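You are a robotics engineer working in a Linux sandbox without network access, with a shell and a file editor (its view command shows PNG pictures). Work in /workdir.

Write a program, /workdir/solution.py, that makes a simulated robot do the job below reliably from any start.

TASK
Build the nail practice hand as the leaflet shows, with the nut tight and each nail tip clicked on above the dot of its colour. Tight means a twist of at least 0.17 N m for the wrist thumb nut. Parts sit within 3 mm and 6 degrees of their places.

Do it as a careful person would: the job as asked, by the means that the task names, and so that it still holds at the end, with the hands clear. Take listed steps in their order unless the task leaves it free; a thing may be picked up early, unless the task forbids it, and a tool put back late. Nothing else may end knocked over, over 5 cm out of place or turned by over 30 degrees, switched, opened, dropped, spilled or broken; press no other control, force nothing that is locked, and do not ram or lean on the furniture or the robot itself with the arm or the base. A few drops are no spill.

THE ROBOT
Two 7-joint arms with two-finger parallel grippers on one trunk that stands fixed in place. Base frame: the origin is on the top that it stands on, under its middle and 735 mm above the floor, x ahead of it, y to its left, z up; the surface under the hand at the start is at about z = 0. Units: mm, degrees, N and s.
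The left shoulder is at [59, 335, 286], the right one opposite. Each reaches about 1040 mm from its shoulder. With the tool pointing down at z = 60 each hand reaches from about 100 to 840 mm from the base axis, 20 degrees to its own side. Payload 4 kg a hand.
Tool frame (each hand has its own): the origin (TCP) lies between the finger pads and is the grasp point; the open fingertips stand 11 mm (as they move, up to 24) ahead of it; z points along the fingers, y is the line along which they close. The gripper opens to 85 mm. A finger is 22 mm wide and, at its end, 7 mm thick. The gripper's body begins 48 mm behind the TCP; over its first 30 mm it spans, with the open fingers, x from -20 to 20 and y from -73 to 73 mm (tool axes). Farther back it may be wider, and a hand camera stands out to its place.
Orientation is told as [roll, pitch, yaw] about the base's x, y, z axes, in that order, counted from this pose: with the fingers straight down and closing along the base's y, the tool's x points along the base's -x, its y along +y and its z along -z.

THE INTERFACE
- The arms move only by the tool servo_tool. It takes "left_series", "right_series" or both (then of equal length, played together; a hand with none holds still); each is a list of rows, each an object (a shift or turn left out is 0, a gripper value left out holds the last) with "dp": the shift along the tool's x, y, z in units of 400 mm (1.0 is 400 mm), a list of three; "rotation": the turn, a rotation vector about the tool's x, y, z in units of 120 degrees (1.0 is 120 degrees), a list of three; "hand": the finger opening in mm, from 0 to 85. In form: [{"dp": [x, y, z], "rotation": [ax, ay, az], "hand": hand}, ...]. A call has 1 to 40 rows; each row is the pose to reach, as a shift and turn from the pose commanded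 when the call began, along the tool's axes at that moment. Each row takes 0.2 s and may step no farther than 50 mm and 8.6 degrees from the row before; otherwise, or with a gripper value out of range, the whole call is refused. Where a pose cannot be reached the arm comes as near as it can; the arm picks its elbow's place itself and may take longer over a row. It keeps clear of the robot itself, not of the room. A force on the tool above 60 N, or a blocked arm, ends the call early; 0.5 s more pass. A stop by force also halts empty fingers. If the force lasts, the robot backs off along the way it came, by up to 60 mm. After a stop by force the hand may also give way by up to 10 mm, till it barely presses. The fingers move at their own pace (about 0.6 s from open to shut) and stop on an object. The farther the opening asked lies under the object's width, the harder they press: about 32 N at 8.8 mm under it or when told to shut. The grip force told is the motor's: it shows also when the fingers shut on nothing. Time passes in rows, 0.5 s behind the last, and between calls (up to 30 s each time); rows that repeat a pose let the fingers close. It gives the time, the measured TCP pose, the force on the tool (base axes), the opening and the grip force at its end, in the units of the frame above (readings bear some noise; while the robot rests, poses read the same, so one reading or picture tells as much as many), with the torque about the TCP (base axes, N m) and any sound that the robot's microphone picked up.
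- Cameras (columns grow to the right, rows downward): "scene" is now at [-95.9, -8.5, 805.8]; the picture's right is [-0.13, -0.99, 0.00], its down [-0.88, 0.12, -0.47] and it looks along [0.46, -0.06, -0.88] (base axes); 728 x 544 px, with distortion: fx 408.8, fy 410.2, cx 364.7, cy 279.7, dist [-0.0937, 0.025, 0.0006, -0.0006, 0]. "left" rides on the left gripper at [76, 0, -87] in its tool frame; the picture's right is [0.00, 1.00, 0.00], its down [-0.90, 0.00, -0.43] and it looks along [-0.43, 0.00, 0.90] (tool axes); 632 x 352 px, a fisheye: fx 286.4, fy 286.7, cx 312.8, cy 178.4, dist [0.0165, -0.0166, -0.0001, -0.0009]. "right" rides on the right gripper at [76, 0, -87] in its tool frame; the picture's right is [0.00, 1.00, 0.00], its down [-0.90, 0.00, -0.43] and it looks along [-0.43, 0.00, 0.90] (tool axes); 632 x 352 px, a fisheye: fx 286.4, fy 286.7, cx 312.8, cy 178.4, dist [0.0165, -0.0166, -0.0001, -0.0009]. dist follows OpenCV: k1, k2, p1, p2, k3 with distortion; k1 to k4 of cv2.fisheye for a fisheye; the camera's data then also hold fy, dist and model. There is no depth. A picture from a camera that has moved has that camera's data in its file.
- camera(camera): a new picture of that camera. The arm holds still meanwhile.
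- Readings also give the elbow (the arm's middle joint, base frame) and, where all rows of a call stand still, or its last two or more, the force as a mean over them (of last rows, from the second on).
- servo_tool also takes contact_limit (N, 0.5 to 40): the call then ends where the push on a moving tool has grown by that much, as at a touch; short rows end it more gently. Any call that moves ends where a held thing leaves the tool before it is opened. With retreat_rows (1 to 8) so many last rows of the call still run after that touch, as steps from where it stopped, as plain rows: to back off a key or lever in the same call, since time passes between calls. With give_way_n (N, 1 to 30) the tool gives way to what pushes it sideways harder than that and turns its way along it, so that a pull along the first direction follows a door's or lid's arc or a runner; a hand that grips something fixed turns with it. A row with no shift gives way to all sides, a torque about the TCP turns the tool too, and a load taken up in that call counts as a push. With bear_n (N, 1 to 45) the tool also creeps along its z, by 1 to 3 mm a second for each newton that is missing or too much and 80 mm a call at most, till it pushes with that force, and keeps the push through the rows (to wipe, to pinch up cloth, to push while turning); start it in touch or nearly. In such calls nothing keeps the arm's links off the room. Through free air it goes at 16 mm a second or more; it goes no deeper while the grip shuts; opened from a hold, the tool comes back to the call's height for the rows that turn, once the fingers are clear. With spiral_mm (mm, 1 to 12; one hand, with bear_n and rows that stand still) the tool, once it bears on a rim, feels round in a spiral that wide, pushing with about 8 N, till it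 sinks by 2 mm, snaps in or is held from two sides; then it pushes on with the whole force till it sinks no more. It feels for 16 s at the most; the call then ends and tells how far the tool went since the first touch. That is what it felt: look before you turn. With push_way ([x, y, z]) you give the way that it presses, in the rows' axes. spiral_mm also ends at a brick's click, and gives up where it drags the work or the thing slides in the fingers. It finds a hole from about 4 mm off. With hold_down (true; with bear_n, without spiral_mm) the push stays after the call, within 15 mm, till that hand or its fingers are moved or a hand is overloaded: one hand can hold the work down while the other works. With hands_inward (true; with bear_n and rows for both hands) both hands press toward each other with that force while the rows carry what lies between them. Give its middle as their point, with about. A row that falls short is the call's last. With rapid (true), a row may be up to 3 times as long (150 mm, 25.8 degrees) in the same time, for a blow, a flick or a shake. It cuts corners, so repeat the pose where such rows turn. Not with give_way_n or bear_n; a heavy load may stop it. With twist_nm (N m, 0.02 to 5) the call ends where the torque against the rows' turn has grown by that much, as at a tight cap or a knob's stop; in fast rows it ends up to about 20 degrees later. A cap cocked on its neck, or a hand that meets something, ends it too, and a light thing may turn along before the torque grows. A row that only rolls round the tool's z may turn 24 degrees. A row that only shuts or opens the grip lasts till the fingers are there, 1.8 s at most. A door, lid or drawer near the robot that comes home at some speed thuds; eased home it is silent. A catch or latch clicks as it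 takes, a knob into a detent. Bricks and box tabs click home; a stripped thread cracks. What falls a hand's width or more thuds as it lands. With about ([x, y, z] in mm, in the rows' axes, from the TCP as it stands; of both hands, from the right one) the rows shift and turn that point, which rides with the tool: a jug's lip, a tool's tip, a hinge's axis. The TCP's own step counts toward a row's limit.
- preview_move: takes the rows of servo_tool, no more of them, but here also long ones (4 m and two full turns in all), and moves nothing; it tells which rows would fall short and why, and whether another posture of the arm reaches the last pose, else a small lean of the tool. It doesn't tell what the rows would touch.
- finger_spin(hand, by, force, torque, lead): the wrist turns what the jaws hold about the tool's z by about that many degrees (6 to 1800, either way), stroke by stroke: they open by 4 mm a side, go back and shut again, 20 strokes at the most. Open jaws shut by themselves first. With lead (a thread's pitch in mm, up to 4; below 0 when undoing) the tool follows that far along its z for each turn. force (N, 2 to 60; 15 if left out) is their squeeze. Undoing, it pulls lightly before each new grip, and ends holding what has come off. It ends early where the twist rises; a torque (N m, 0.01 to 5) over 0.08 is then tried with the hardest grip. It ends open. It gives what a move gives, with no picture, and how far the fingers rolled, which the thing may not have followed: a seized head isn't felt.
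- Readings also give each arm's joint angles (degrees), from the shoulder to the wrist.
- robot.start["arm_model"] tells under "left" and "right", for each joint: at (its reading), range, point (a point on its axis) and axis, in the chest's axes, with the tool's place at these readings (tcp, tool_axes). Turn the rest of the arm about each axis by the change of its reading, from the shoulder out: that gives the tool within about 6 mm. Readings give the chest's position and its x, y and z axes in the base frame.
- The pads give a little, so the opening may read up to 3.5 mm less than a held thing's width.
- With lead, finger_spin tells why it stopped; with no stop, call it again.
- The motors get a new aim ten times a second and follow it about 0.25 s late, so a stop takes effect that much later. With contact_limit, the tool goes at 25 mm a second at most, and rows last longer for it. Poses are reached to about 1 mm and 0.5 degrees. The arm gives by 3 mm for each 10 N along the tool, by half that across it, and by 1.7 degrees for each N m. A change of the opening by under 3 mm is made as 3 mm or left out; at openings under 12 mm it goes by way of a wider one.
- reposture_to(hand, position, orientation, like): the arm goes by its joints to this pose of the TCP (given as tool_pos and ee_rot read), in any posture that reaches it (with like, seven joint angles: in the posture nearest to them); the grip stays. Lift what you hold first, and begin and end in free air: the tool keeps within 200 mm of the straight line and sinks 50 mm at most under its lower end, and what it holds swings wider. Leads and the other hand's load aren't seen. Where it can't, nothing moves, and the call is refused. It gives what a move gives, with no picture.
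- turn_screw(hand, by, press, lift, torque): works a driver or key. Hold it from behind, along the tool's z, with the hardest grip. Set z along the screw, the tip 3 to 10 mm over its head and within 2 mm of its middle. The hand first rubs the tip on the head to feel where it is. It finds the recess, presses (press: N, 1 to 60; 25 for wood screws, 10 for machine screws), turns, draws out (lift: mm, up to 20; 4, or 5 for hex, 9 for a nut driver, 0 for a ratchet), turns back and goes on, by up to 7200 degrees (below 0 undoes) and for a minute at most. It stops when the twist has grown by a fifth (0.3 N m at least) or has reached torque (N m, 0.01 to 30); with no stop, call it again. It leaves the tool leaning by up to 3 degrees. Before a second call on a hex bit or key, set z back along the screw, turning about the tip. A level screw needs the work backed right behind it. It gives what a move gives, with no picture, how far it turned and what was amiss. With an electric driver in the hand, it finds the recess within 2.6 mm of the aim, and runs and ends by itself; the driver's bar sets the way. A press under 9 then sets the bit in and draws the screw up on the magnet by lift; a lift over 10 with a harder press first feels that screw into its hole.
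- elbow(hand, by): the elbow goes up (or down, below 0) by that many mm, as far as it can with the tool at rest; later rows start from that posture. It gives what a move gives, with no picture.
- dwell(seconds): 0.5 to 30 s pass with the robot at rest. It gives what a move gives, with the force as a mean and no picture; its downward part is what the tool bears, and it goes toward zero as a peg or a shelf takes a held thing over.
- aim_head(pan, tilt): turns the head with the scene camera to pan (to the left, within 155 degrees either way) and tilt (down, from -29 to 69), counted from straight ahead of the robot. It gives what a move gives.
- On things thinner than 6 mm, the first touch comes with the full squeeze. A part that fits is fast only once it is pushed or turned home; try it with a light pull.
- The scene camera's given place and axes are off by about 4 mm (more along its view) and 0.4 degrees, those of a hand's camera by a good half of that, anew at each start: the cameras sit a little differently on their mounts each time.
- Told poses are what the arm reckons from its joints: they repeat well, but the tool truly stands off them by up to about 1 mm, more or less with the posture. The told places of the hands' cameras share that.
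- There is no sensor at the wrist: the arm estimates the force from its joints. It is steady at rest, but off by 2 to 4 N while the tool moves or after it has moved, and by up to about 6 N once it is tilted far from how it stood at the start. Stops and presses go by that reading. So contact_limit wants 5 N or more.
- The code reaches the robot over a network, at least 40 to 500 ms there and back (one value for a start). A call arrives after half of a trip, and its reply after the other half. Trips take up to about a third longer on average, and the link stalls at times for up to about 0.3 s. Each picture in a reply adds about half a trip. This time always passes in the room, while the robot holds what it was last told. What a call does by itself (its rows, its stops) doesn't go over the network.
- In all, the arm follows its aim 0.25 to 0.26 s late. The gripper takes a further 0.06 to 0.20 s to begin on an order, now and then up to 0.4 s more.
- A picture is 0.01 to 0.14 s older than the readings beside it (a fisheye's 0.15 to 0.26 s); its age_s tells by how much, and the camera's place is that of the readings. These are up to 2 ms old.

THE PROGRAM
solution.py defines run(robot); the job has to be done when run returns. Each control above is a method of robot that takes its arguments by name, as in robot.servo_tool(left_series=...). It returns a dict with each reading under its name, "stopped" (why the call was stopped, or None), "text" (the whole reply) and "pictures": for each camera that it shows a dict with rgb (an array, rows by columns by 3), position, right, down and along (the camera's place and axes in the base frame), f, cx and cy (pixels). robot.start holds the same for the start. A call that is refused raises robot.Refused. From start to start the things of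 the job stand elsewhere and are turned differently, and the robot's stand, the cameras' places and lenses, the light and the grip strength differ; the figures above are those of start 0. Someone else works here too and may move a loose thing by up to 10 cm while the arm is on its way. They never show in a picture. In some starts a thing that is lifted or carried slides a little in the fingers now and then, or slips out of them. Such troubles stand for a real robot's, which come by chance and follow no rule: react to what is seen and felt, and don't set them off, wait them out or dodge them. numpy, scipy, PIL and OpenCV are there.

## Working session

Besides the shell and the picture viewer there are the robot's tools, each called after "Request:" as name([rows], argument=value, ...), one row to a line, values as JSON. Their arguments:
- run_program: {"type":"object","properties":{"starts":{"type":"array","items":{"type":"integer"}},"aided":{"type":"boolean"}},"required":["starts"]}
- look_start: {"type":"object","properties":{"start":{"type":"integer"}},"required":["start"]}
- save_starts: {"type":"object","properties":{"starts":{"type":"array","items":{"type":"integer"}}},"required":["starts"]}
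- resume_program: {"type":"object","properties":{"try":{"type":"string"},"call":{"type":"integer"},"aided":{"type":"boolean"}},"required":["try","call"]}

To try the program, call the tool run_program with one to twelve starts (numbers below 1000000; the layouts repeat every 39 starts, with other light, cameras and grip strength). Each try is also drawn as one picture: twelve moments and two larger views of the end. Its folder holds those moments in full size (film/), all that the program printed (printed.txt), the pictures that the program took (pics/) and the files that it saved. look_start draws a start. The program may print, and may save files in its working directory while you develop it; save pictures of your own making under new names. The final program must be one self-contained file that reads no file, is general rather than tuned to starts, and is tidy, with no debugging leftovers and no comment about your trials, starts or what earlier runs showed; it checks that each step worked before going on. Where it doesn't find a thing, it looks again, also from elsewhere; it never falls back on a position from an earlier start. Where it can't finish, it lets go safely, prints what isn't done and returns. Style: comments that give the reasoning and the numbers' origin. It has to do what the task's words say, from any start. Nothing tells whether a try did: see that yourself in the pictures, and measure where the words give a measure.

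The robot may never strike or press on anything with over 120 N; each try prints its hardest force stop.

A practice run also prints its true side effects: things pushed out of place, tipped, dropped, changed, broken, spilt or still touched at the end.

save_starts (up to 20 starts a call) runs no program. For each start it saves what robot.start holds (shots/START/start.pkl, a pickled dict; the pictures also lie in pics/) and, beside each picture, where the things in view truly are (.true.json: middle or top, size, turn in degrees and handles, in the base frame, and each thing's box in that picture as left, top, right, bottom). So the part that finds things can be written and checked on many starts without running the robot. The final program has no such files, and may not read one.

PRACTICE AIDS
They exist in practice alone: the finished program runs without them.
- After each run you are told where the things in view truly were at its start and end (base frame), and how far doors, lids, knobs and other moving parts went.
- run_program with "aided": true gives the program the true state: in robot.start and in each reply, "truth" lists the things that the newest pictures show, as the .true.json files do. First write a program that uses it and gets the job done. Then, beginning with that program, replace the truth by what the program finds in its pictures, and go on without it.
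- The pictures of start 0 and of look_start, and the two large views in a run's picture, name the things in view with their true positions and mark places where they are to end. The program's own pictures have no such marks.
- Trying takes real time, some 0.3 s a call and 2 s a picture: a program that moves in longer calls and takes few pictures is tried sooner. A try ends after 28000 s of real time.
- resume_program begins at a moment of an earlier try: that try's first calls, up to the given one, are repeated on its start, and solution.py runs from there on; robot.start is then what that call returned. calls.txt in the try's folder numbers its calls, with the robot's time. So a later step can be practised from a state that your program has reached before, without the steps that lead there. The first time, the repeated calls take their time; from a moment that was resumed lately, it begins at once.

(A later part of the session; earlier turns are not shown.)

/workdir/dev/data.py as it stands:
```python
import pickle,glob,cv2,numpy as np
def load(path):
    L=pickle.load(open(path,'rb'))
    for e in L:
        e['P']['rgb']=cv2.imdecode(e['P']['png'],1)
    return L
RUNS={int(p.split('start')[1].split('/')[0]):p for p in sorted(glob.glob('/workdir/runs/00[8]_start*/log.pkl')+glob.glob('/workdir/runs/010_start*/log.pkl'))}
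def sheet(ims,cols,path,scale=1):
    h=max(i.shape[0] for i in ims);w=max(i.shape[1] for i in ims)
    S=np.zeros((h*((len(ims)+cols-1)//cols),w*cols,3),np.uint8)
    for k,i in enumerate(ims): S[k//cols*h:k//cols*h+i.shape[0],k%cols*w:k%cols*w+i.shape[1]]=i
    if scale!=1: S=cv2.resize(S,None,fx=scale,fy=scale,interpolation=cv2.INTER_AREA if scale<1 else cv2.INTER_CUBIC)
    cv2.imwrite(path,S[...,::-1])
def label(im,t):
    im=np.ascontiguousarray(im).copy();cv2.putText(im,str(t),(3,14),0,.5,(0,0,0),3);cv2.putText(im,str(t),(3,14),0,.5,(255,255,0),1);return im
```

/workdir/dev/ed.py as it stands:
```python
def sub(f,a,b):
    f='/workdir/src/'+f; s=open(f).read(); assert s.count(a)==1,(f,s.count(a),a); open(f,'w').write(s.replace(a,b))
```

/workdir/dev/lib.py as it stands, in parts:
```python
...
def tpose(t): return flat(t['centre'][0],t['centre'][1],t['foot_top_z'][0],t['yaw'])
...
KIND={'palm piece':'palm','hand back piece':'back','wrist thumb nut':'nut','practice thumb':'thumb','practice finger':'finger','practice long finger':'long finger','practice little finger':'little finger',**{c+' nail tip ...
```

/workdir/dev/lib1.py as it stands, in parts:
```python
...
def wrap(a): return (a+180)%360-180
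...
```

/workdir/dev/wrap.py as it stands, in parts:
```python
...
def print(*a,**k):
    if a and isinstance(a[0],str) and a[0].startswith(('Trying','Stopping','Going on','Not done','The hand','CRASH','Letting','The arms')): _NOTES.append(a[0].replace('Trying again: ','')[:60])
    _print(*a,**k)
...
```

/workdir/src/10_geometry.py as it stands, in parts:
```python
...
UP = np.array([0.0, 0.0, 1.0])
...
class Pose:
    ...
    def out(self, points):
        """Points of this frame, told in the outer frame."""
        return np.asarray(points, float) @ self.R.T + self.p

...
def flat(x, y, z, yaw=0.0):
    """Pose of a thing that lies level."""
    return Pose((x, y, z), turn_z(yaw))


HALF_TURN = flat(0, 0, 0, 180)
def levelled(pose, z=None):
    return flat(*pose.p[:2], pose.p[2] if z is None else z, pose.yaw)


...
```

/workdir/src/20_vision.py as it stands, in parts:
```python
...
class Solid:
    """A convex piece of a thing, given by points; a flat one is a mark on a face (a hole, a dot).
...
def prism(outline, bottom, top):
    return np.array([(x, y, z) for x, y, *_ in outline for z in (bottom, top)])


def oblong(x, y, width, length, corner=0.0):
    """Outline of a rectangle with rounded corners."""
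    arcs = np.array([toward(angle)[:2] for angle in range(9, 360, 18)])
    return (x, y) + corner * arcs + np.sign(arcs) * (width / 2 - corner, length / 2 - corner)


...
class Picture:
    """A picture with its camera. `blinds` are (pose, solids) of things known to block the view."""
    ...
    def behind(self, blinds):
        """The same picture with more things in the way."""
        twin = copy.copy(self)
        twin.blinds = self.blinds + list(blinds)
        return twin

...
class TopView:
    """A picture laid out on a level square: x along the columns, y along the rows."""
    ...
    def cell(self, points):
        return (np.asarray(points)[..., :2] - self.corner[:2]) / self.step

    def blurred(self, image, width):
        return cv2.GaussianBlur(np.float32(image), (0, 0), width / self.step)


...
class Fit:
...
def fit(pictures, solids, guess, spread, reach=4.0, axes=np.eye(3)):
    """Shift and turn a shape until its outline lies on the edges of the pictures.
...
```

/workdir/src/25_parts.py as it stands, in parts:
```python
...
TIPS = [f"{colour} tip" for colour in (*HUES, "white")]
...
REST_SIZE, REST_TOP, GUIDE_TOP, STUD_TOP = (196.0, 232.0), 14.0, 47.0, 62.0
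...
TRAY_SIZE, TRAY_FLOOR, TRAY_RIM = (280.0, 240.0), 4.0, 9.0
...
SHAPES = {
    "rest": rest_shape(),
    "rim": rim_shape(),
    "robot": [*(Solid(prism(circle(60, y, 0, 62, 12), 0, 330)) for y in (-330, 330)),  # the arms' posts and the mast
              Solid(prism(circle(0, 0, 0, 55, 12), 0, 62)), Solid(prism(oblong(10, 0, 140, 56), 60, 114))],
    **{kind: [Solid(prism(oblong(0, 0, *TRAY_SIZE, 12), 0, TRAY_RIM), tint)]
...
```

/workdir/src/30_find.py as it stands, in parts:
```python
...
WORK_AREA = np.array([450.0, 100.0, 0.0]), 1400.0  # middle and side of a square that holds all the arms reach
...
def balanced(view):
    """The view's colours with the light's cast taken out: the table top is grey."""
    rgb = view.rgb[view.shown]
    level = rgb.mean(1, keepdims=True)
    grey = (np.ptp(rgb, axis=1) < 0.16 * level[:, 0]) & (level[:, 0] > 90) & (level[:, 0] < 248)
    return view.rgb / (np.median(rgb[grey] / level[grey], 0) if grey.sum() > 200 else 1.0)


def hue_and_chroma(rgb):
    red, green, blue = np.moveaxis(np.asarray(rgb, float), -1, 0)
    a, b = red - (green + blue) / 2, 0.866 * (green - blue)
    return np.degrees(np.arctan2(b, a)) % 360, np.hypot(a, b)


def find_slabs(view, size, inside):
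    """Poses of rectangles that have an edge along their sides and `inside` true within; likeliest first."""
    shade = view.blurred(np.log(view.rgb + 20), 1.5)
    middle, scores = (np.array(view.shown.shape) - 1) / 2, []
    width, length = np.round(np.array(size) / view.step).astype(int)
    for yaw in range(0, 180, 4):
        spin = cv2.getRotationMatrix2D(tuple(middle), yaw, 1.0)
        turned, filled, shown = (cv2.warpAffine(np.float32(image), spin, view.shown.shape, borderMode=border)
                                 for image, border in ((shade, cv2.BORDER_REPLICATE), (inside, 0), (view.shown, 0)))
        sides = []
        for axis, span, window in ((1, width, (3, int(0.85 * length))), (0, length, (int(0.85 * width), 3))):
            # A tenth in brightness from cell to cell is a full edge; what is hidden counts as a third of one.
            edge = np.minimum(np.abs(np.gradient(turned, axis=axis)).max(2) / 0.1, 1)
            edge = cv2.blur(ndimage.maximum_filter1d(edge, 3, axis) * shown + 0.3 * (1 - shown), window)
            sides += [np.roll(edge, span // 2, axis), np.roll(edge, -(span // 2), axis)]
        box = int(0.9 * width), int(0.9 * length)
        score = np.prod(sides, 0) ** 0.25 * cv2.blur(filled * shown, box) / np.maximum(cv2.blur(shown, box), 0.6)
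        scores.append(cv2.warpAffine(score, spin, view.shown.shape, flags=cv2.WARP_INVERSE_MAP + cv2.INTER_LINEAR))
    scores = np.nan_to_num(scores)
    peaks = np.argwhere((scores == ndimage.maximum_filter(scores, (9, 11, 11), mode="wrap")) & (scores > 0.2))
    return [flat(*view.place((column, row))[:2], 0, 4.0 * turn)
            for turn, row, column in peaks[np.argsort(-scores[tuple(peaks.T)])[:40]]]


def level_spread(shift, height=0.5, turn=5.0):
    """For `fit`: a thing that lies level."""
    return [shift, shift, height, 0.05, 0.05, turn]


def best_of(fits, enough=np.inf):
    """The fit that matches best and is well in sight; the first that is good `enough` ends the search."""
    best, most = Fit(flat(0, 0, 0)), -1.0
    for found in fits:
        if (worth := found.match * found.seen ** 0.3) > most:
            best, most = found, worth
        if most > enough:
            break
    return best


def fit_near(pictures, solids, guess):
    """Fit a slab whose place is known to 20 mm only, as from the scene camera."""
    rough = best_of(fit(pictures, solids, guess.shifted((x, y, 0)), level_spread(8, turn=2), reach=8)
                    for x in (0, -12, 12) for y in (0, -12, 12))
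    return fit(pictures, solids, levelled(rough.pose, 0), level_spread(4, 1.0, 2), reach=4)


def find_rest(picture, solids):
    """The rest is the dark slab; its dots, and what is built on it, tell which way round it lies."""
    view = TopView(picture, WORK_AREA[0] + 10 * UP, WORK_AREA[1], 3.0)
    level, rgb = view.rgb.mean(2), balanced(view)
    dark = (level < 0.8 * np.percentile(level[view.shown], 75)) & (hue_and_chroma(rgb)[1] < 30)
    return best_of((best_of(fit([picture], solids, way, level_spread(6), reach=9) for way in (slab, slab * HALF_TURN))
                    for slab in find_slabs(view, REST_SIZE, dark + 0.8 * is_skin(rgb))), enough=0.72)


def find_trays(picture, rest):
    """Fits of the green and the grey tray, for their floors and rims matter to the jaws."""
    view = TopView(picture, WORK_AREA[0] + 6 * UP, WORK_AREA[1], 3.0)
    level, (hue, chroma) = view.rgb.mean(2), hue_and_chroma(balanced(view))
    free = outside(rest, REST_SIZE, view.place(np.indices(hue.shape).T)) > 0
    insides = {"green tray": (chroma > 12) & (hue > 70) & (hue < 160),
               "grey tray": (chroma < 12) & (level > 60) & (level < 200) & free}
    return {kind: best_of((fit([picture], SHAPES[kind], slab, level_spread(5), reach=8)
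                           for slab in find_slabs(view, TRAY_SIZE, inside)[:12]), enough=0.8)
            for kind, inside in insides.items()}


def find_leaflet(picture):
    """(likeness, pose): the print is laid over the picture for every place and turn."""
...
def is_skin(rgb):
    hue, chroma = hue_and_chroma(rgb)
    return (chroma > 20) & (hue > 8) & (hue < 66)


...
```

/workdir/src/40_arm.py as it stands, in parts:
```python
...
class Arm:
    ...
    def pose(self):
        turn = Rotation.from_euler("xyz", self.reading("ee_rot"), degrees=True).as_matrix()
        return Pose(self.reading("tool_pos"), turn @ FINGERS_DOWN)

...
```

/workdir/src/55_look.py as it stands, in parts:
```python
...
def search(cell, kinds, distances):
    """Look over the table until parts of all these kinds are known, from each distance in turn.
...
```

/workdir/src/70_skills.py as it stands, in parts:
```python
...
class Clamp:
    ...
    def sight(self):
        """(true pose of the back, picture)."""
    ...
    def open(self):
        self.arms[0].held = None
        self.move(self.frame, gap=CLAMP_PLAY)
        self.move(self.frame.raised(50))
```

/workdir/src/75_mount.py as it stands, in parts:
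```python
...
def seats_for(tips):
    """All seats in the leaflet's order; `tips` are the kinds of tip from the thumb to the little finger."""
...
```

```bash
cd /workdir && cat dev/t_survey.py dev/lib.py; cat src/20_vision.py
```

```text
from lib import *
import time
for d in sorted(glob.glob('/workdir/runs/03[126]_start*'))[int(sys.argv[1])::2]:
    run=os.path.basename(d);L=pickle.load(open(d+'/log.pkl','rb'))
    idx=[i for i,(n,k,r) in enumerate(L) if n=='camera' and k['camera']=='scene' and L[i-1][0]!='aim_head']
    for i in idx[:1]+idx[1:][-2:]:
        r=L[i][2];P=r['pictures']['scene'];P['rgb']=cv2.imdecode(P['png'],1);p=Picture(P)
        T={t['name']:t for t in r['truth']}
        if 'practice hand rest' not in T: continue
        rest=levelled(tpose(T['practice hand rest']),0)
        seats=[s for s in seats_for(TIPS)[:8] if any(KIND.get(t['name'])==s.kind and np.linalg.norm(np.array(t['centre'][:2])-(rest*s.pose).p[:2])<5 for t in r['truth'])]
        built = [Solid(seat.pose.out(solid.points), solid.tint, solid.weight) for seat in seats for solid in SHAPES[seat.kind]]
        t=time.time();f=find_rest(p,SHAPES['rest']+built);tr=find_trays(p,f.pose)
        errs=[np.linalg.norm(f.pose.p[:2]-rest.p[:2])]+[np.linalg.norm(tr[k].pose.p[:2]-T[n]['centre'][:2]) if n in T else -1 for k,n in(('green tray','palm parts tray'),('grey tray','finger parts tray'))]
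        bad=max(errs)>22 or f.match<0.68 or abs(wrap(f.pose.yaw-rest.yaw))>4
        print('BAD' if bad else 'ok',run,i,len(seats),np.round(errs),[round(float(x.match),2) for x in (f,*tr.values())],round(time.time()-t),flush=True)
import sys,glob;sys.path.insert(0,'/workdir/dev')
for _f in sorted(glob.glob('/workdir/src/[0-8]*.py')): exec(compile(open(_f).read(),_f,'exec'))
from data import *
import pickle,os
def tpose(t): return flat(t['centre'][0],t['centre'][1],t['foot_top_z'][0],t['yaw'])
def toolpose(e):
    s=e['cam'];r=e['read'];return Pose(r[s+'_tool_pos'],Rotation.from_euler('xyz',r[s+'_ee_rot'],degrees=True).as_matrix()@FINGERS_DOWN)
MOUNT=pickle.load(open('/workdir/tmp/mount.pkl','rb')) if os.path.exists('/workdir/tmp/mount.pkl') else {}
def pic(e,s=None):
    b=[] if e['cam']=='scene' else [(toolpose(e),jaw_solids(e['read'][e['cam']+'_opening']))]
    return Picture(e['P'],MOUNT.get((s,e['cam']),np.zeros(6)),b)
def crop(p,centre,half,zoom,edges=(),pose=None,pts=()):
    c=p.pixels(np.asarray(centre,float));h=half/p.scale_at(np.asarray(centre,float));z=zoom/(2*h)
    M=np.array([[z,0,zoom/2-z*c[0]],[0,z,zoom/2-z*c[1]]]);im=cv2.warpAffine(p.rgb,M,(zoom,zoom),flags=cv2.INTER_CUBIC).clip(0,255).astype(np.uint8)
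    def dot(uv,col):
        for q in (uv*z+M[:,2]).reshape(-1,2): cv2.circle(im,tuple(int(v) for v in q*16),16,col,-1,cv2.LINE_AA,4)
    for e in edges:
        if e.picture is p:
            dot(p.pixels(pose.out(e.points)),(0,0,255));dot(e.found[e.weights>.3],(0,200,0))
    for q in pts: dot(p.pixels(q),(255,0,255))
    return im
def loadlog(run):
    L=pickle.load(open(f'/workdir/runs/{run}/log.pkl','rb'))
    for n,k,r in L:
        for P in (r.get('pictures') or {}).values(): P['rgb']=cv2.imdecode(P['png'],1)
    return L
def logpics(L,mounts=None):
    out=[];read=L[0][2]
    for i,(n,k,r) in enumerate(L):
        if 'left_tool_pos' in r: read=r
        if n=='camera' and 'pictures' in r:
            cam=k['camera'];e={'cam':cam,'read':read,'P':r['pictures'][cam]}
            b=[] if cam=='scene' else [(toolpose(e),jaw_solids(read[cam+'_opening']))]
            out.append((i,cam,Picture(e['P'],(mounts or {}).get(cam,np.zeros(6)),b),r.get('truth'),read))
    return out
def mounts_of(run):
    out={}
    for l in open(f'/workdir/runs/{run}/printed.txt'):
        if l.startswith('mount '): out[l.split()[1]]=np.array(l[l.index('[')+1:l.index(']')].split(),float)[:6]
    return out
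KIND={'palm piece':'palm','hand back piece':'back','wrist thumb nut':'nut','practice thumb':'thumb','practice finger':'finger','practice long finger':'long finger','practice little finger':'little finger',**{c+' nail tip':c+' tip' for c in('red','pink','purple','teal','white')}}


# --------------------------------------------------------------------------
# Seeing: pictures, and fitting a known shape to the edges in them
# --------------------------------------------------------------------------
OWN = (0, 0, 0)  # as a tint: whatever tells the piece's own colour from its surroundings
ANY = (1, 1, 1)  # as a tint: any change from the surroundings, for a white thing on white with shaded sides


class Solid:
    """A convex piece of a thing, given by points; a flat one is a mark on a face (a hole, a dot).

    `tint` holds the weights of red, green and blue whose sum rises on stepping into its outline;
    pieces of one tint merge into one outline. Without a tint it only hides what lies behind it.
    """

    def __init__(self, points, tint=None, weight=1.0):
        self.points, self.tint, self.weight = np.array(points, float), tint, weight
        self.planes = None
        if np.ptp(self.points[:, 2]) > 0:
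            hull = ConvexHull(self.points)
            self.points, self.planes = self.points[hull.vertices], np.unique(hull.equations.round(6), axis=0)
        self.low, self.high = self.points.min(0), self.points.max(0)

    def distance(self, points):
        """Below zero inside; rather too small off the corners."""
        return (points @ self.planes[:, :3].T + self.planes[:, 3]).max(1)

    def rim(self, eye, spacing):
        """Points along the outline as seen from `eye`, and the outline's outward normals in space."""
        rays = self.points - eye
        axis = rays.mean(0) / np.linalg.norm(rays.mean(0))
        across = np.cross(axis, np.eye(3)[np.argmin(np.abs(axis))])
        seen = (rays @ np.stack([across, np.cross(axis, across)], 1)) / (rays @ axis)[:, None]
        corners = self.points[cv2.convexHull(np.float32(1000 * seen), returnPoints=False)[:, 0]]
        sides = np.roll(corners, -1, 0) - corners
        normals = np.cross(sides, corners - eye)
        lengths = np.linalg.norm(normals, axis=1)
        normals /= lengths[:, None] + 1e-9
        normals *= np.sign(np.sum(normals * (corners - self.points.mean(0))))
        ends = np.cumsum(lengths) / np.linalg.norm(rays.mean(0))
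        count = max(int(ends[-1] / spacing), 12)
        along = (np.arange(count) + 0.5) * ends[-1] / count
        k = np.searchsorted(ends, along)
        share = 1 - (ends[k] - along) / np.diff(ends, prepend=0)[k]
        return corners[k] + share[:, None] * sides[k], normals[k]

    def crossed(self, eye, points, behind=False, margin=0.0):
        """Whether it lies between the eye and each point; with `behind`, anywhere on that line of sight."""
        if self.planes is None:
            return np.zeros(len(points), bool)
        height = self.planes[:, :3] @ eye + self.planes[:, 3] - margin
        slope = (points - eye) @ self.planes[:, :3].T
        cuts = -height / np.where(np.abs(slope) < 1e-9, 1e-9, slope)
        enters = np.where(slope < 0, cuts, 0).max(1)
        leaves = np.where(slope >= 0, cuts, np.inf).min(1)
        return (enters < leaves) & (behind | (enters < 1 - (1.0 + 2 * margin) / np.linalg.norm(points - eye, axis=1)))


def circle(x, y, z, radius, count=24):
    return np.array([(x, y, z) + radius * toward(angle) for angle in np.arange(count) * 360 / count])


def prism(outline, bottom, top):
    return np.array([(x, y, z) for x, y, *_ in outline for z in (bottom, top)])


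def oblong(x, y, width, length, corner=0.0):
    """Outline of a rectangle with rounded corners."""
    arcs = np.array([toward(angle)[:2] for angle in range(9, 360, 18)])
    return (x, y) + corner * arcs + np.sign(arcs) * (width / 2 - corner, length / 2 - corner)


def jaw_solids(opening):
    """The jaws as the hand camera sees them, in the tool frame."""
    tip, inner = fingertip_reach(opening), opening / 2
    pad = [(x, inner + y, tip - z) for x in (-11, 11) for y, z in ((0, 0), (7.5, 0), (0, 39), (13, 39))]
    link = [(x, y, z) for x in (-19, 19) for y, z in
            ((inner + 2, tip - 40), (inner + 30, tip - 48), (8, -85), (70, -85))]
    return [Solid(np.array(points) * (1, side, 1)) for points in (pad, link) for side in (1, -1)]


class Picture:
    """A picture with its camera. `blinds` are (pose, solids) of things known to block the view."""

    def __init__(self, data, mount=np.zeros(6), blinds=()):
        self.rgb, self.blinds = np.float32(data["rgb"]), list(blinds)
        self.focal, self.centre = np.array([data["f"], data["fy"]]), np.array([data["cx"], data["cy"]])
        self.bend, self.fisheye = np.array(data["dist"]), data["model"] == "fisheye"
        axes = Rotation.from_matrix(np.array([data["right"], data["down"], data["along"]]).T)
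        self.told = Pose(data["position"], axes.as_matrix())
        self.remount(mount)

    def remount(self, mount):
        self.camera = self.told * flat(0, 0, 0).nudged(mount)

    def behind(self, blinds):
        """The same picture with more things in the way."""
        twin = copy.copy(self)
        twin.blinds = self.blinds + list(blinds)
        return twin

    def without(self, solids):
        """The same picture, for looking at a thing that is among its blinds."""
        twin = copy.copy(self)
        twin.blinds = [blind for blind in self.blinds if blind[1] is not solids]
        return twin

    def pixels(self, points):
        q = self.camera.into(points)
        off_axis = np.hypot(q[..., 0], q[..., 1]) + 1e-9
        angle = np.minimum(np.arctan2(off_axis, q[..., 2]), 1.3)
        if self.fisheye:
            radius = angle * np.polyval(np.r_[self.bend[::-1], 1], angle ** 2)
        else:  # the tangential terms shift by under a pixel and are left out
            radius = np.tan(angle) * np.polyval(np.r_[self.bend[[4, 1, 0]], 1], np.minimum(np.tan(angle) ** 2, 2))
        return q[..., :2] * (radius / off_axis)[..., None] * self.focal + self.centre

    def colours(self, pixels):
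        """Colours at a two-dimensional array of pixel places."""
        return cv2.remap(self.rgb, np.float32(pixels), None, cv2.INTER_LINEAR, borderMode=cv2.BORDER_REPLICATE)

    def frames(self, pixels, margin=3):
        inside = ((pixels > margin) & (pixels < np.array(self.rgb.shape[1::-1]) - 1 - margin)).all(-1)
        if self.fisheye:  # black beyond the lens's circle
            inside &= np.linalg.norm(pixels - self.centre, axis=-1) < 308 - margin
        return inside

    def shows(self, points, margin=1.5):
        clear = self.frames(self.pixels(points))
        for pose, solids in self.blinds:
            for solid in solids:
                clear &= ~solid.crossed(pose.into(self.camera.p), pose.into(points), margin=margin)
        return clear

    def scale_at(self, point):
        """Millimetres a pixel."""
        return np.linalg.norm(point - self.camera.p) / self.focal[0]


class TopView:
    """A picture laid out on a level square: x along the columns, y along the rows."""

    def __init__(self, picture, centre, size, step):
        self.step, self.corner = step, np.array(centre, float) - (size / 2, size / 2, 0)
        count = int(size / step) + 1
        pixels = picture.pixels(self.place(np.stack(np.meshgrid(np.arange(count), np.arange(count)), -1)))
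        self.rgb = picture.colours(pixels)
        coarse = np.arange(0, count + 5, 6)  # hidden parts are found on a coarser grid, to save time
        places = self.place(np.stack(np.meshgrid(coarse, coarse), -1))
        shown = picture.shows(places.reshape(-1, 3)).reshape(places.shape[:2])
        self.shown = np.kron(shown, np.ones((6, 6), bool))[3:count + 3, 3:count + 3] & picture.frames(pixels)

    def place(self, cells):
        cells = np.asarray(cells, float)
        return self.corner + self.step * np.concatenate([cells, 0 * cells[..., :1]], -1)

    def cell(self, points):
        return (np.asarray(points)[..., :2] - self.corner[:2]) / self.step

    def blurred(self, image, width):
        return cv2.GaussianBlur(np.float32(image), (0, 0), width / self.step)


@dataclass
class Edges:
    """Points of a shape's outline and the edges found next to them in one picture."""
    picture: Picture
    points: np.ndarray  # in the shape's frame
    found: np.ndarray  # pixels
    normals: np.ndarray  # outward, in the picture
    weights: np.ndarray  # 0 where there is no edge
    pieces: np.ndarray  # which solid each point belongs to
    hidden: int  # how many more points are out of sight

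    def misses(self, pose):
        return np.sum((self.picture.pixels(pose.out(self.points)) - self.found) * self.normals, 1)


def find_edges(picture, solids, pose, reach):
    """Look up to `reach` pixels to both sides of the outline for a step in each piece's tint."""
    eye, scale = pose.into(picture.camera.p), picture.scale_at(pose.p)
    points, outward, pieces = [np.zeros((0, 3))], [np.zeros((0, 3))], []
    for k, solid in enumerate(solids):
        edge_on = solid.high[2] - solid.low[2] < 1 and abs(eye[2] - solid.low[2]) < 0.3 * np.linalg.norm(eye)
        if solid.tint is not None and not edge_on:
            rim, normals = solid.rim(eye, max(3 * scale, np.ptp(solid.points) / 25))
            free = np.ones(len(rim), bool)
            for other in solids:
                if other is not solid:
                    merges = other.tint == solid.tint
                    free &= ~other.crossed(eye, rim + merges * scale * normals, behind=merges)
            points.append(rim[free])
            outward.append(normals[free])
            pieces += [k] * free.sum()
    points, outward, pieces = np.vstack(points), np.vstack(outward), np.array(pieces, int)
    shown = picture.shows(pose.out(points), margin=1.0 + scale)
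    points, outward, pieces = points[shown], outward[shown], pieces[shown]
    if len(points) < 6:
        return None
    pixels = picture.pixels(pose.out(points))
    normals = picture.pixels(pose.out(points + 0.1 * outward)) - pixels
    normals /= np.linalg.norm(normals, axis=1, keepdims=True)
    offsets = np.arange(-round(reach) - 2, round(reach) + 2.1, 0.5)
    lines = pixels[:, None] + offsets[:, None] * normals[:, None]
    sideways = normals[:, None, ::-1] * (1, -1)
    colours = sum(picture.colours(lines + k * sideways) for k in (-1, 0, 1)) / 3
    tints = np.array([solids[k].tint for k in pieces], float)
    for k in set(pieces):
        if solids[k].tint == OWN:
            its = pieces == k
            inner = picture.pixels(pose.out((points[its] + solids[k].points.mean(0)) / 2))
            contrast = np.median(picture.colours(inner[None])[0], 0) - colours[its, -3:].mean(1)
            contrast -= 0.94 * contrast.mean(1, keepdims=True)  # shade changes brightness more than hue
            tints[its] = contrast / (np.linalg.norm(contrast, axis=1, keepdims=True) + 0.5)
    signal = np.einsum("nsc,nc->ns", colours, tints)
    if solids[0].tint == ANY:
        change = colours - colours[:, -3:].mean(1, keepdims=True)
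        change -= 0.85 * change.mean(2, keepdims=True)
        signal = 200 * np.log1p(np.linalg.norm(change, axis=2) / 30)
    fall = -2 * ndimage.gaussian_filter1d(signal, 1.5, order=1, mode="nearest")
    peaks = (fall >= np.roll(fall, 1, 1)) & (fall > np.roll(fall, -1, 1)) & (np.abs(offsets) <= reach + 1)
    liking = np.where(peaks, fall, 0) * np.exp(-0.5 * (offsets / reach) ** 2)
    k, n = np.clip(liking.argmax(1), 1, len(offsets) - 2), np.arange(len(points))
    before, peak, after = fall[n, k - 1], fall[n, k], fall[n, k + 1]
    place = offsets[k] + 0.25 * (after - before) / np.maximum(2 * peak - before - after, 1e-3)
    # Tints are scaled so that grain makes steps of about 1 a pixel, and clear edges 5 or more.
    weights = np.clip((peak - 1.5) / 4, 0, 1) * peaks[n, k] * [solids[k].weight for k in pieces]
    return Edges(picture, points, pixels + place[:, None] * normals, normals, weights, pieces, int((~shown).sum()))


@dataclass
class Fit:
    pose: Pose
    match: float = 0.0  # share of the visible outline that lies on an edge, 0 to 1
    seen: float = 0.0  # share of the outline that is visible
    scatter: float = 1.0  # of the edges about the outline, in pixels
    edges: list = field(default_factory=list)


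def fit(pictures, solids, guess, spread, reach=4.0, axes=np.eye(3)):
    """Shift and turn a shape until its outline lies on the edges of the pictures.

    `spread` tells how far it may be from the guess (3 shifts and 3 turns, along `axes`);
    `reach` (mm) how far from the outline edges are looked for at first.
    """
    # Bright colours bleed outward by up to a pixel, so each tint's outline may also swell as a whole.
    tints = sorted({solid.tint for solid in solids if solid.tint is not None})
    spread = np.r_[np.maximum(spread, 1e-3), [0.25] * len(tints)]

    def moved(step):
        return guess.nudged(np.r_[axes @ step[:3], axes @ step[3:6]])

    step = np.zeros(len(spread))
    for share in (1.0, 1.0, 0.6, 0.3, 0.0, 0.0):
        reaches = [max(share * reach / picture.scale_at(guess.p), 2.0) for picture in pictures]
        sets = [find_edges(picture, solids, moved(step), r) for picture, r in zip(pictures, reaches)]
        sets = [edges for edges in sets if edges]
        if not sets:
            return Fit(guess)
        weights = np.concatenate([edges.weights for edges in sets])
        pieces = [solids[k] for edges in sets for k in edges.pieces]
        swells = np.array([6 + tints.index(piece.tint) for piece in pieces])

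        def misses(step):
            pose = moved(step)
            return np.concatenate([edges.misses(pose) for edges in sets]) + step[swells]

        miss = misses(step)
        slopes = np.stack([misses(step + 0.05 * e) - miss for e in np.eye(len(step))], 1) / 0.05
        for _ in range(3):  # Gauss-Newton; an edge far from the others' consensus counts less and less
            trust = weights / (1 + (miss / (0.5 * max(reaches))) ** 2) ** 2
            step = step - np.linalg.solve((slopes.T * trust) @ slopes + np.diag(spread ** -2.0),
                                          (slopes.T * trust) @ miss + step / spread ** 2)
            miss = misses(step)
    return Fit(moved(step), match=weights @ np.exp(-0.5 * miss ** 2) / sum(piece.weight for piece in pieces),
               seen=len(pieces) / (len(pieces) + sum(edges.hidden for edges in sets)),
               scatter=np.sqrt((weights @ np.minimum(miss ** 2, 0.5) + 0.5) / (weights.sum() + 1)), edges=sets)
```

```bash
cd /workdir/dev && export OMP_NUM_THREADS=1 OPENBLAS_NUM_THREADS=1 && cat > _b.py <<'E'
from lib import *
import time
L=pickle.load(open('/workdir/runs/036_start51/log.pkl','rb'))
ims=[]
for i in (9,501,510):
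    r=L[i][2];P=r['pictures']['scene'];P['rgb']=cv2.imdecode(P['png'],1);p=Picture(P)
    T={t['name']:t for t in r['truth']}
    rest=levelled(tpose(T['practice hand rest']),0)
    view = TopView(p, WORK_AREA[0] + 10 * UP, WORK_AREA[1], 3.0)
    level, rgb = view.rgb.mean(2), balanced(view)
    dark = (level < 0.8 * np.percentile(level[view.shown], 75)) & (hue_and_chroma(rgb)[1] < 30)
    sl=find_slabs(view, REST_SIZE, dark + 0.8 * is_skin(rgb))
    print(i,rest.p.round(),round(rest.yaw),[(k,np.round(s.p-rest.p)[:2].tolist(),round(wrap(s.yaw-rest.yaw))) for k,s in enumerate(sl) if np.linalg.norm(s.p-rest.p)<30])
    im=view.rgb.clip(0,255).astype(np.uint8).copy()
    for s in sl[:12]:
        cv2.polylines(im,[np.int32(view.cell(s.out(prism(oblong(0,0,*REST_SIZE)[::5],0,0))[::2]))],True,(255,0,0),1)
    ims.append(np.vstack([im,np.dstack([np.uint8(np.clip(dark + 0.8 * is_skin(rgb),0,1)*255)]*3)]))
cv2.imwrite('/workdir/tmp/v.png',np.hstack(ims)[...,::-1])
E
python3 _b.py; sed -n 1,60p ../src/25_parts.py | grep -n -i "rest" 
```

```text
9 [386. 202.   0.] -105 [(8, [-12.0, 5.0], -179)]
501 [386. 202.   0.] -105 [(9, [-9.0, 2.0], -179)]
510 [386. 202.   0.] -105 [(10, [-9.0, 2.0], -179)]
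22:# From the thumb to the little finger: kind, peg on the palm, direction, dot on the rest.
32:REST_SIZE, REST_TOP, GUIDE_TOP, STUD_TOP = (196.0, 232.0), 14.0, 47.0, 62.0
33:PALM_ON_REST = flat(-11.7, 46.5, REST_TOP)
```

View /workdir/tmp/v.png

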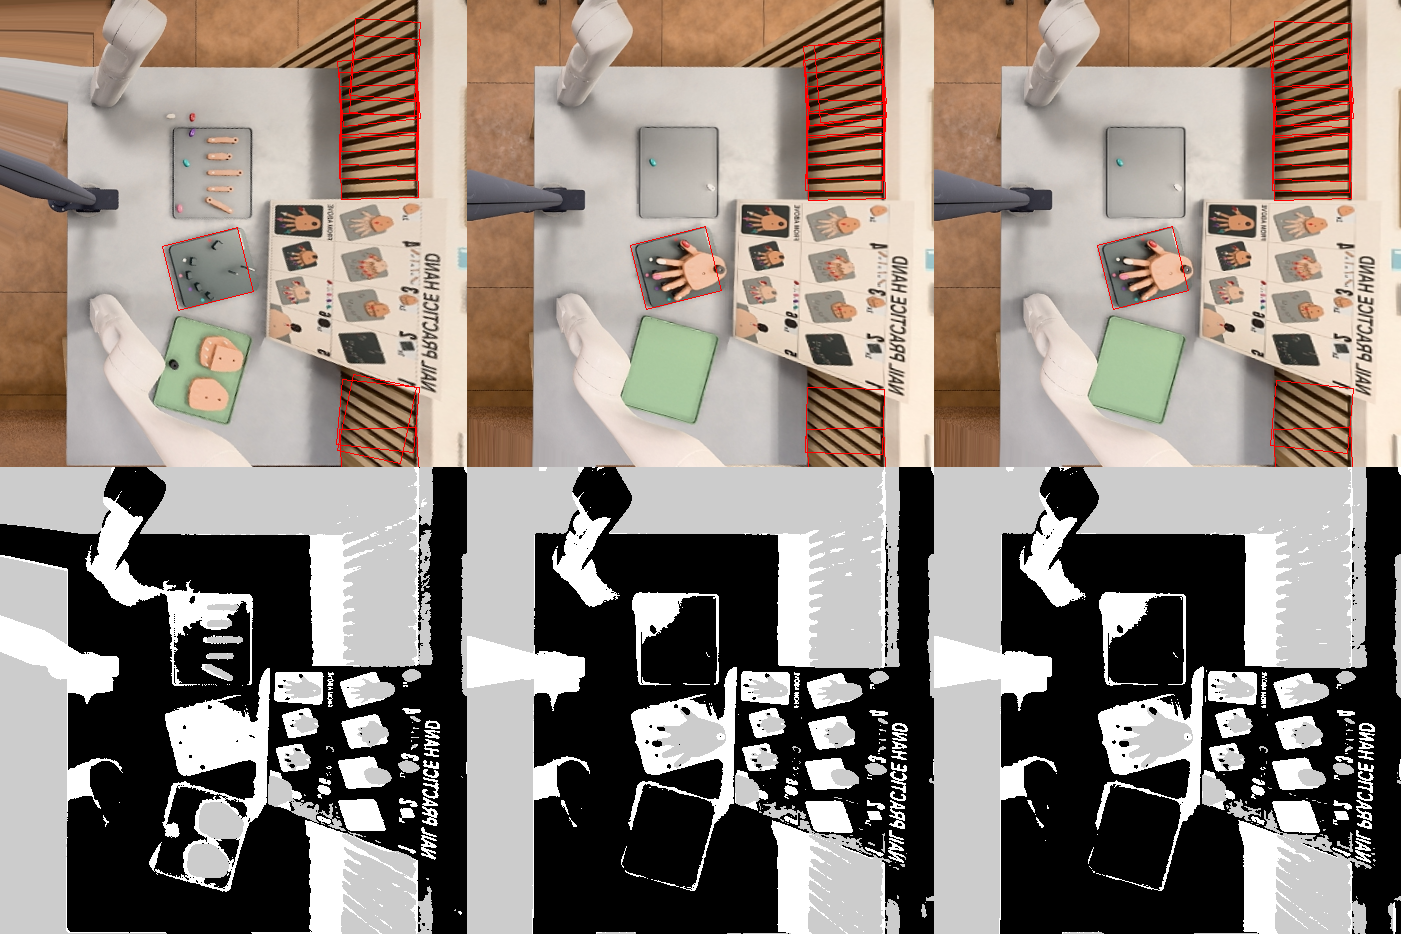

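```bash
cd /workdir/dev && export OMP_NUM_THREADS=1 OPENBLAS_NUM_THREADS=1 && cat > _b.py <<'E'
from lib import *
import time
L=pickle.load(open('/workdir/runs/036_start51/log.pkl','rb'))
for i in (9,501,510)[int(sys.argv[1])::2]:
    r=L[i][2];P=r['pictures']['scene'];P['rgb']=cv2.imdecode(P['png'],1);p=Picture(P)
    T={t['name']:t for t in r['truth']}
    rest=levelled(tpose(T['practice hand rest']),0)
    seats=[s for s in seats_for(TIPS)[:8] if any(KIND.get(t['name'])==s.kind and np.linalg.norm(np.array(t['centre'][:2])-(rest*s.pose).p[:2])<5 for t in r['truth'])]
    built = [Solid(seat.pose.out(solid.points), solid.tint, solid.weight) for seat in seats for solid in SHAPES[seat.kind]]
    solids=SHAPES['rest']+built
    lf=find_leaflet(p);p=p.behind([(lf[1],SHAPES['leaflet'])])
    view = TopView(p, WORK_AREA[0] + 10 * UP, WORK_AREA[1], 3.0)
    level, rgb = view.rgb.mean(2), balanced(view)
    dark = (level < 0.8 * np.percentile(level[view.shown], 75)) & (hue_and_chroma(rgb)[1] < 30)
    inside=dark + 0.8 * is_skin(rgb)
    for name,ins in (('old',inside),('ring',np.clip(inside*(1.5-view.blurred(inside,150)),0,1))):
        sl=find_slabs(view, REST_SIZE, ins)
        print(i,name,len(sl),[(k,np.round(s.p-rest.p)[:2].tolist(),round(wrap(s.yaw-rest.yaw))) for k,s in enumerate(sl) if np.linalg.norm(s.p-rest.p)<30])
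    t=time.time()
    F=[fit([p], solids, way, level_spread(6), reach=9) for s in sl[:16] for way in (s,s*HALF_TURN)]
    F.sort(key=lambda f:-f.match*f.seen**.3)
    print([(round(f.match,2),round(np.linalg.norm(f.pose.p[:2]-rest.p[:2])),round(wrap(f.pose.yaw-rest.yaw))) for f in F[:8]],time.time()-t)
    for f in F[:4]:
        g=fit_near([p],solids,levelled(f.pose,0));print('  ',round(g.match,2),round(g.seen,2),np.round(g.pose.p-rest.p),round(wrap(g.pose.yaw-rest.yaw)))
E
python3 _b.py 0 & python3 _b.py 1; wait
```

```text
501 old 40 [(9, [-9.0, 2.0], -179)]
501 ring 40 [(0, [-9.0, 2.0], -179), (36, [3.0, -19.0], -115)]
[(np.float64(0.34), 7, 0), (np.float64(0.28), 725, -166), (np.float64(0.28), 670, -65), (np.float64(0.27), 762, -167), (np.float64(0.27), 613, -164), (np.float64(0.27), 667, -170), (np.float64(0.27), 617, 112), (np.float64(0.26), 638, -165)] 17.325156450271606
   0.78 1.0 [ 4. -2. -0.] 0
   0.32 1.0 [497. 533.  -0.] -169
   0.32 1.0 [496. 470.   0.] -63
   0.29 1.0 [495. 584.  -0.] -167
9 old 40 [(8, [-12.0, 5.0], -179)]
9 ring 40 [(0, [-12.0, 5.0], -179)]
[(np.float64(0.47), 765, -169), (np.float64(0.46), 672, 17), (np.float64(0.42), 6, 0), (np.float64(0.41), 772, -166), (np.float64(0.4), 669, -167), (np.float64(0.4), 722, -163), (np.float64(0.39), 638, 10), (np.float64(0.38), 766, 100)] 1.073995590209961
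   0.5 1.0 [495. 583.   0.] -170
   0.46 0.96 [491. 457.   0.] 17
   0.95 1.0 [ 5.  0. -0.] 0
   0.4 1.0 [ 495. -591.    0.] -166
510 old 40 [(9, [-9.0, 2.0], -179)]
510 ring 40 [(0, [-9.0, 2.0], -179), (33, [6.0, -19.0], -115)]
[(np.float64(0.35), 7, 0), (np.float64(0.29), 763, -168), (np.float64(0.27), 678, -167), (np.float64(0.27), 588, -163), (np.float64(0.27), 695, -171), (np.float64(0.26), 611, -165), (np.float64(0.26), 617, 111), (np.float64(0.25), 695, 107)] 16.08474850654602
   0.77 1.0 [ 4. -2.  0.] 0
   0.29 1.0 [495. 583.   0.] -166
   0.32 0.97 [500. 451.   0.] -173
   0.27 0.98 [ 494. -319.   -0.] -163
```

```bash
cd /workdir/dev && export OMP_NUM_THREADS=1 OPENBLAS_NUM_THREADS=1 && cat > _a.py <<'E'
from ed import sub
sub('30_find.py','''    return best_of((best_of(fit([picture], solids, way, level_spread(6), reach=9) for way in (slab, slab * HALF_TURN))
                    for slab in find_slabs(view, REST_SIZE, dark + 0.8 * is_skin(rgb))), enough=0.72)
''','''    inside = dark + 0.8 * is_skin(rgb)
    inside *= np.minimum(1.5 - view.blurred(inside, 150), 1)  # floors and walls can be so, too, but go on all round
    rough = []
    for slab in find_slabs(view, REST_SIZE, inside)[:20]:
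        rough += [fit([picture], solids, way, level_spread(6), reach=9) for way in (slab, slab * HALF_TURN)]
        if worth(best_of(rough)) > 0.72:
            return best_of(rough)
    # Where glare hides one of the slab's edges, the guess is too far off for a single fit.
    rough = sorted(rough, key=worth, reverse=True)[:4]
    return best_of(itertools.chain(rough, (fit_near([picture], solids, levelled(found.pose, 0)) for found in rough)), 0.72)
''')
sub('30_find.py','''def best_of(fits, enough=np.inf):
    """The fit that matches best and is well in sight; the first that is good `enough` ends the search."""
    best, most = Fit(flat(0, 0, 0)), -1.0
    for found in fits:
        if (worth := found.match * found.seen ** 0.3) > most:
            best, most = found, worth
        if most > enough:
            break
    return best
''','''def worth(found):
    """High for a fit that matches well and is well in sight."""
    return found.match * found.seen ** 0.3


def best_of(fits, enough=np.inf):
    """The fit that is worth most; the first that is worth `enough` ends the search."""
    best = Fit(flat(0, 0, 0))
    for found in fits:
        best = max(found, best, key=worth)
        if worth(best) > enough:
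            break
    return best
''')
sub('30_find.py','''np.argsort(-scores[tuple(peaks.T)])[:40]]]''','''np.argsort(-scores[tuple(peaks.T)])[:count]]]''')
sub('30_find.py','''def find_slabs(view, size, inside):''','''def find_slabs(view, size, inside, count):''')
sub('30_find.py','''find_slabs(view, REST_SIZE, inside)[:20]:''','''find_slabs(view, REST_SIZE, inside, 20):''')
sub('30_find.py','''find_slabs(view, TRAY_SIZE, inside)[:12]), enough=0.8)''','''find_slabs(view, TRAY_SIZE, inside, 12)), enough=0.8)''')
E
python3 _a.py; grep -n "worth" ../src/*.py | grep -v 30_find; (python3 t_survey.py 0 > ../tmp/s0.txt & python3 t_survey.py 1 > ../tmp/s1.txt; wait); cat ../tmp/s0.txt ../tmp/s1.txt | awk '{print $1}' | sort | uniq -c; grep -h -E "BAD|start51" ../tmp/s[01].txt
```

```text
../src/40_arm.py:16:SWEEP_STEP = np.array([36.0, 4.0, 36.0, 7.0, 7.0, 7.0])  # about one row's worth of each number of `to_sweep`
      1 BAD
     53 ok
BAD 036_start51 9 0 [782.   4.  -1.] [0.51, 0.92, 0.94] 10
ok 036_start51 501 8 [ 4.  3. -1.] [0.78, 0.88, 0.92] 30
ok 036_start51 510 8 [ 4.  3. -1.] [0.77, 0.88, 0.94] 31
```

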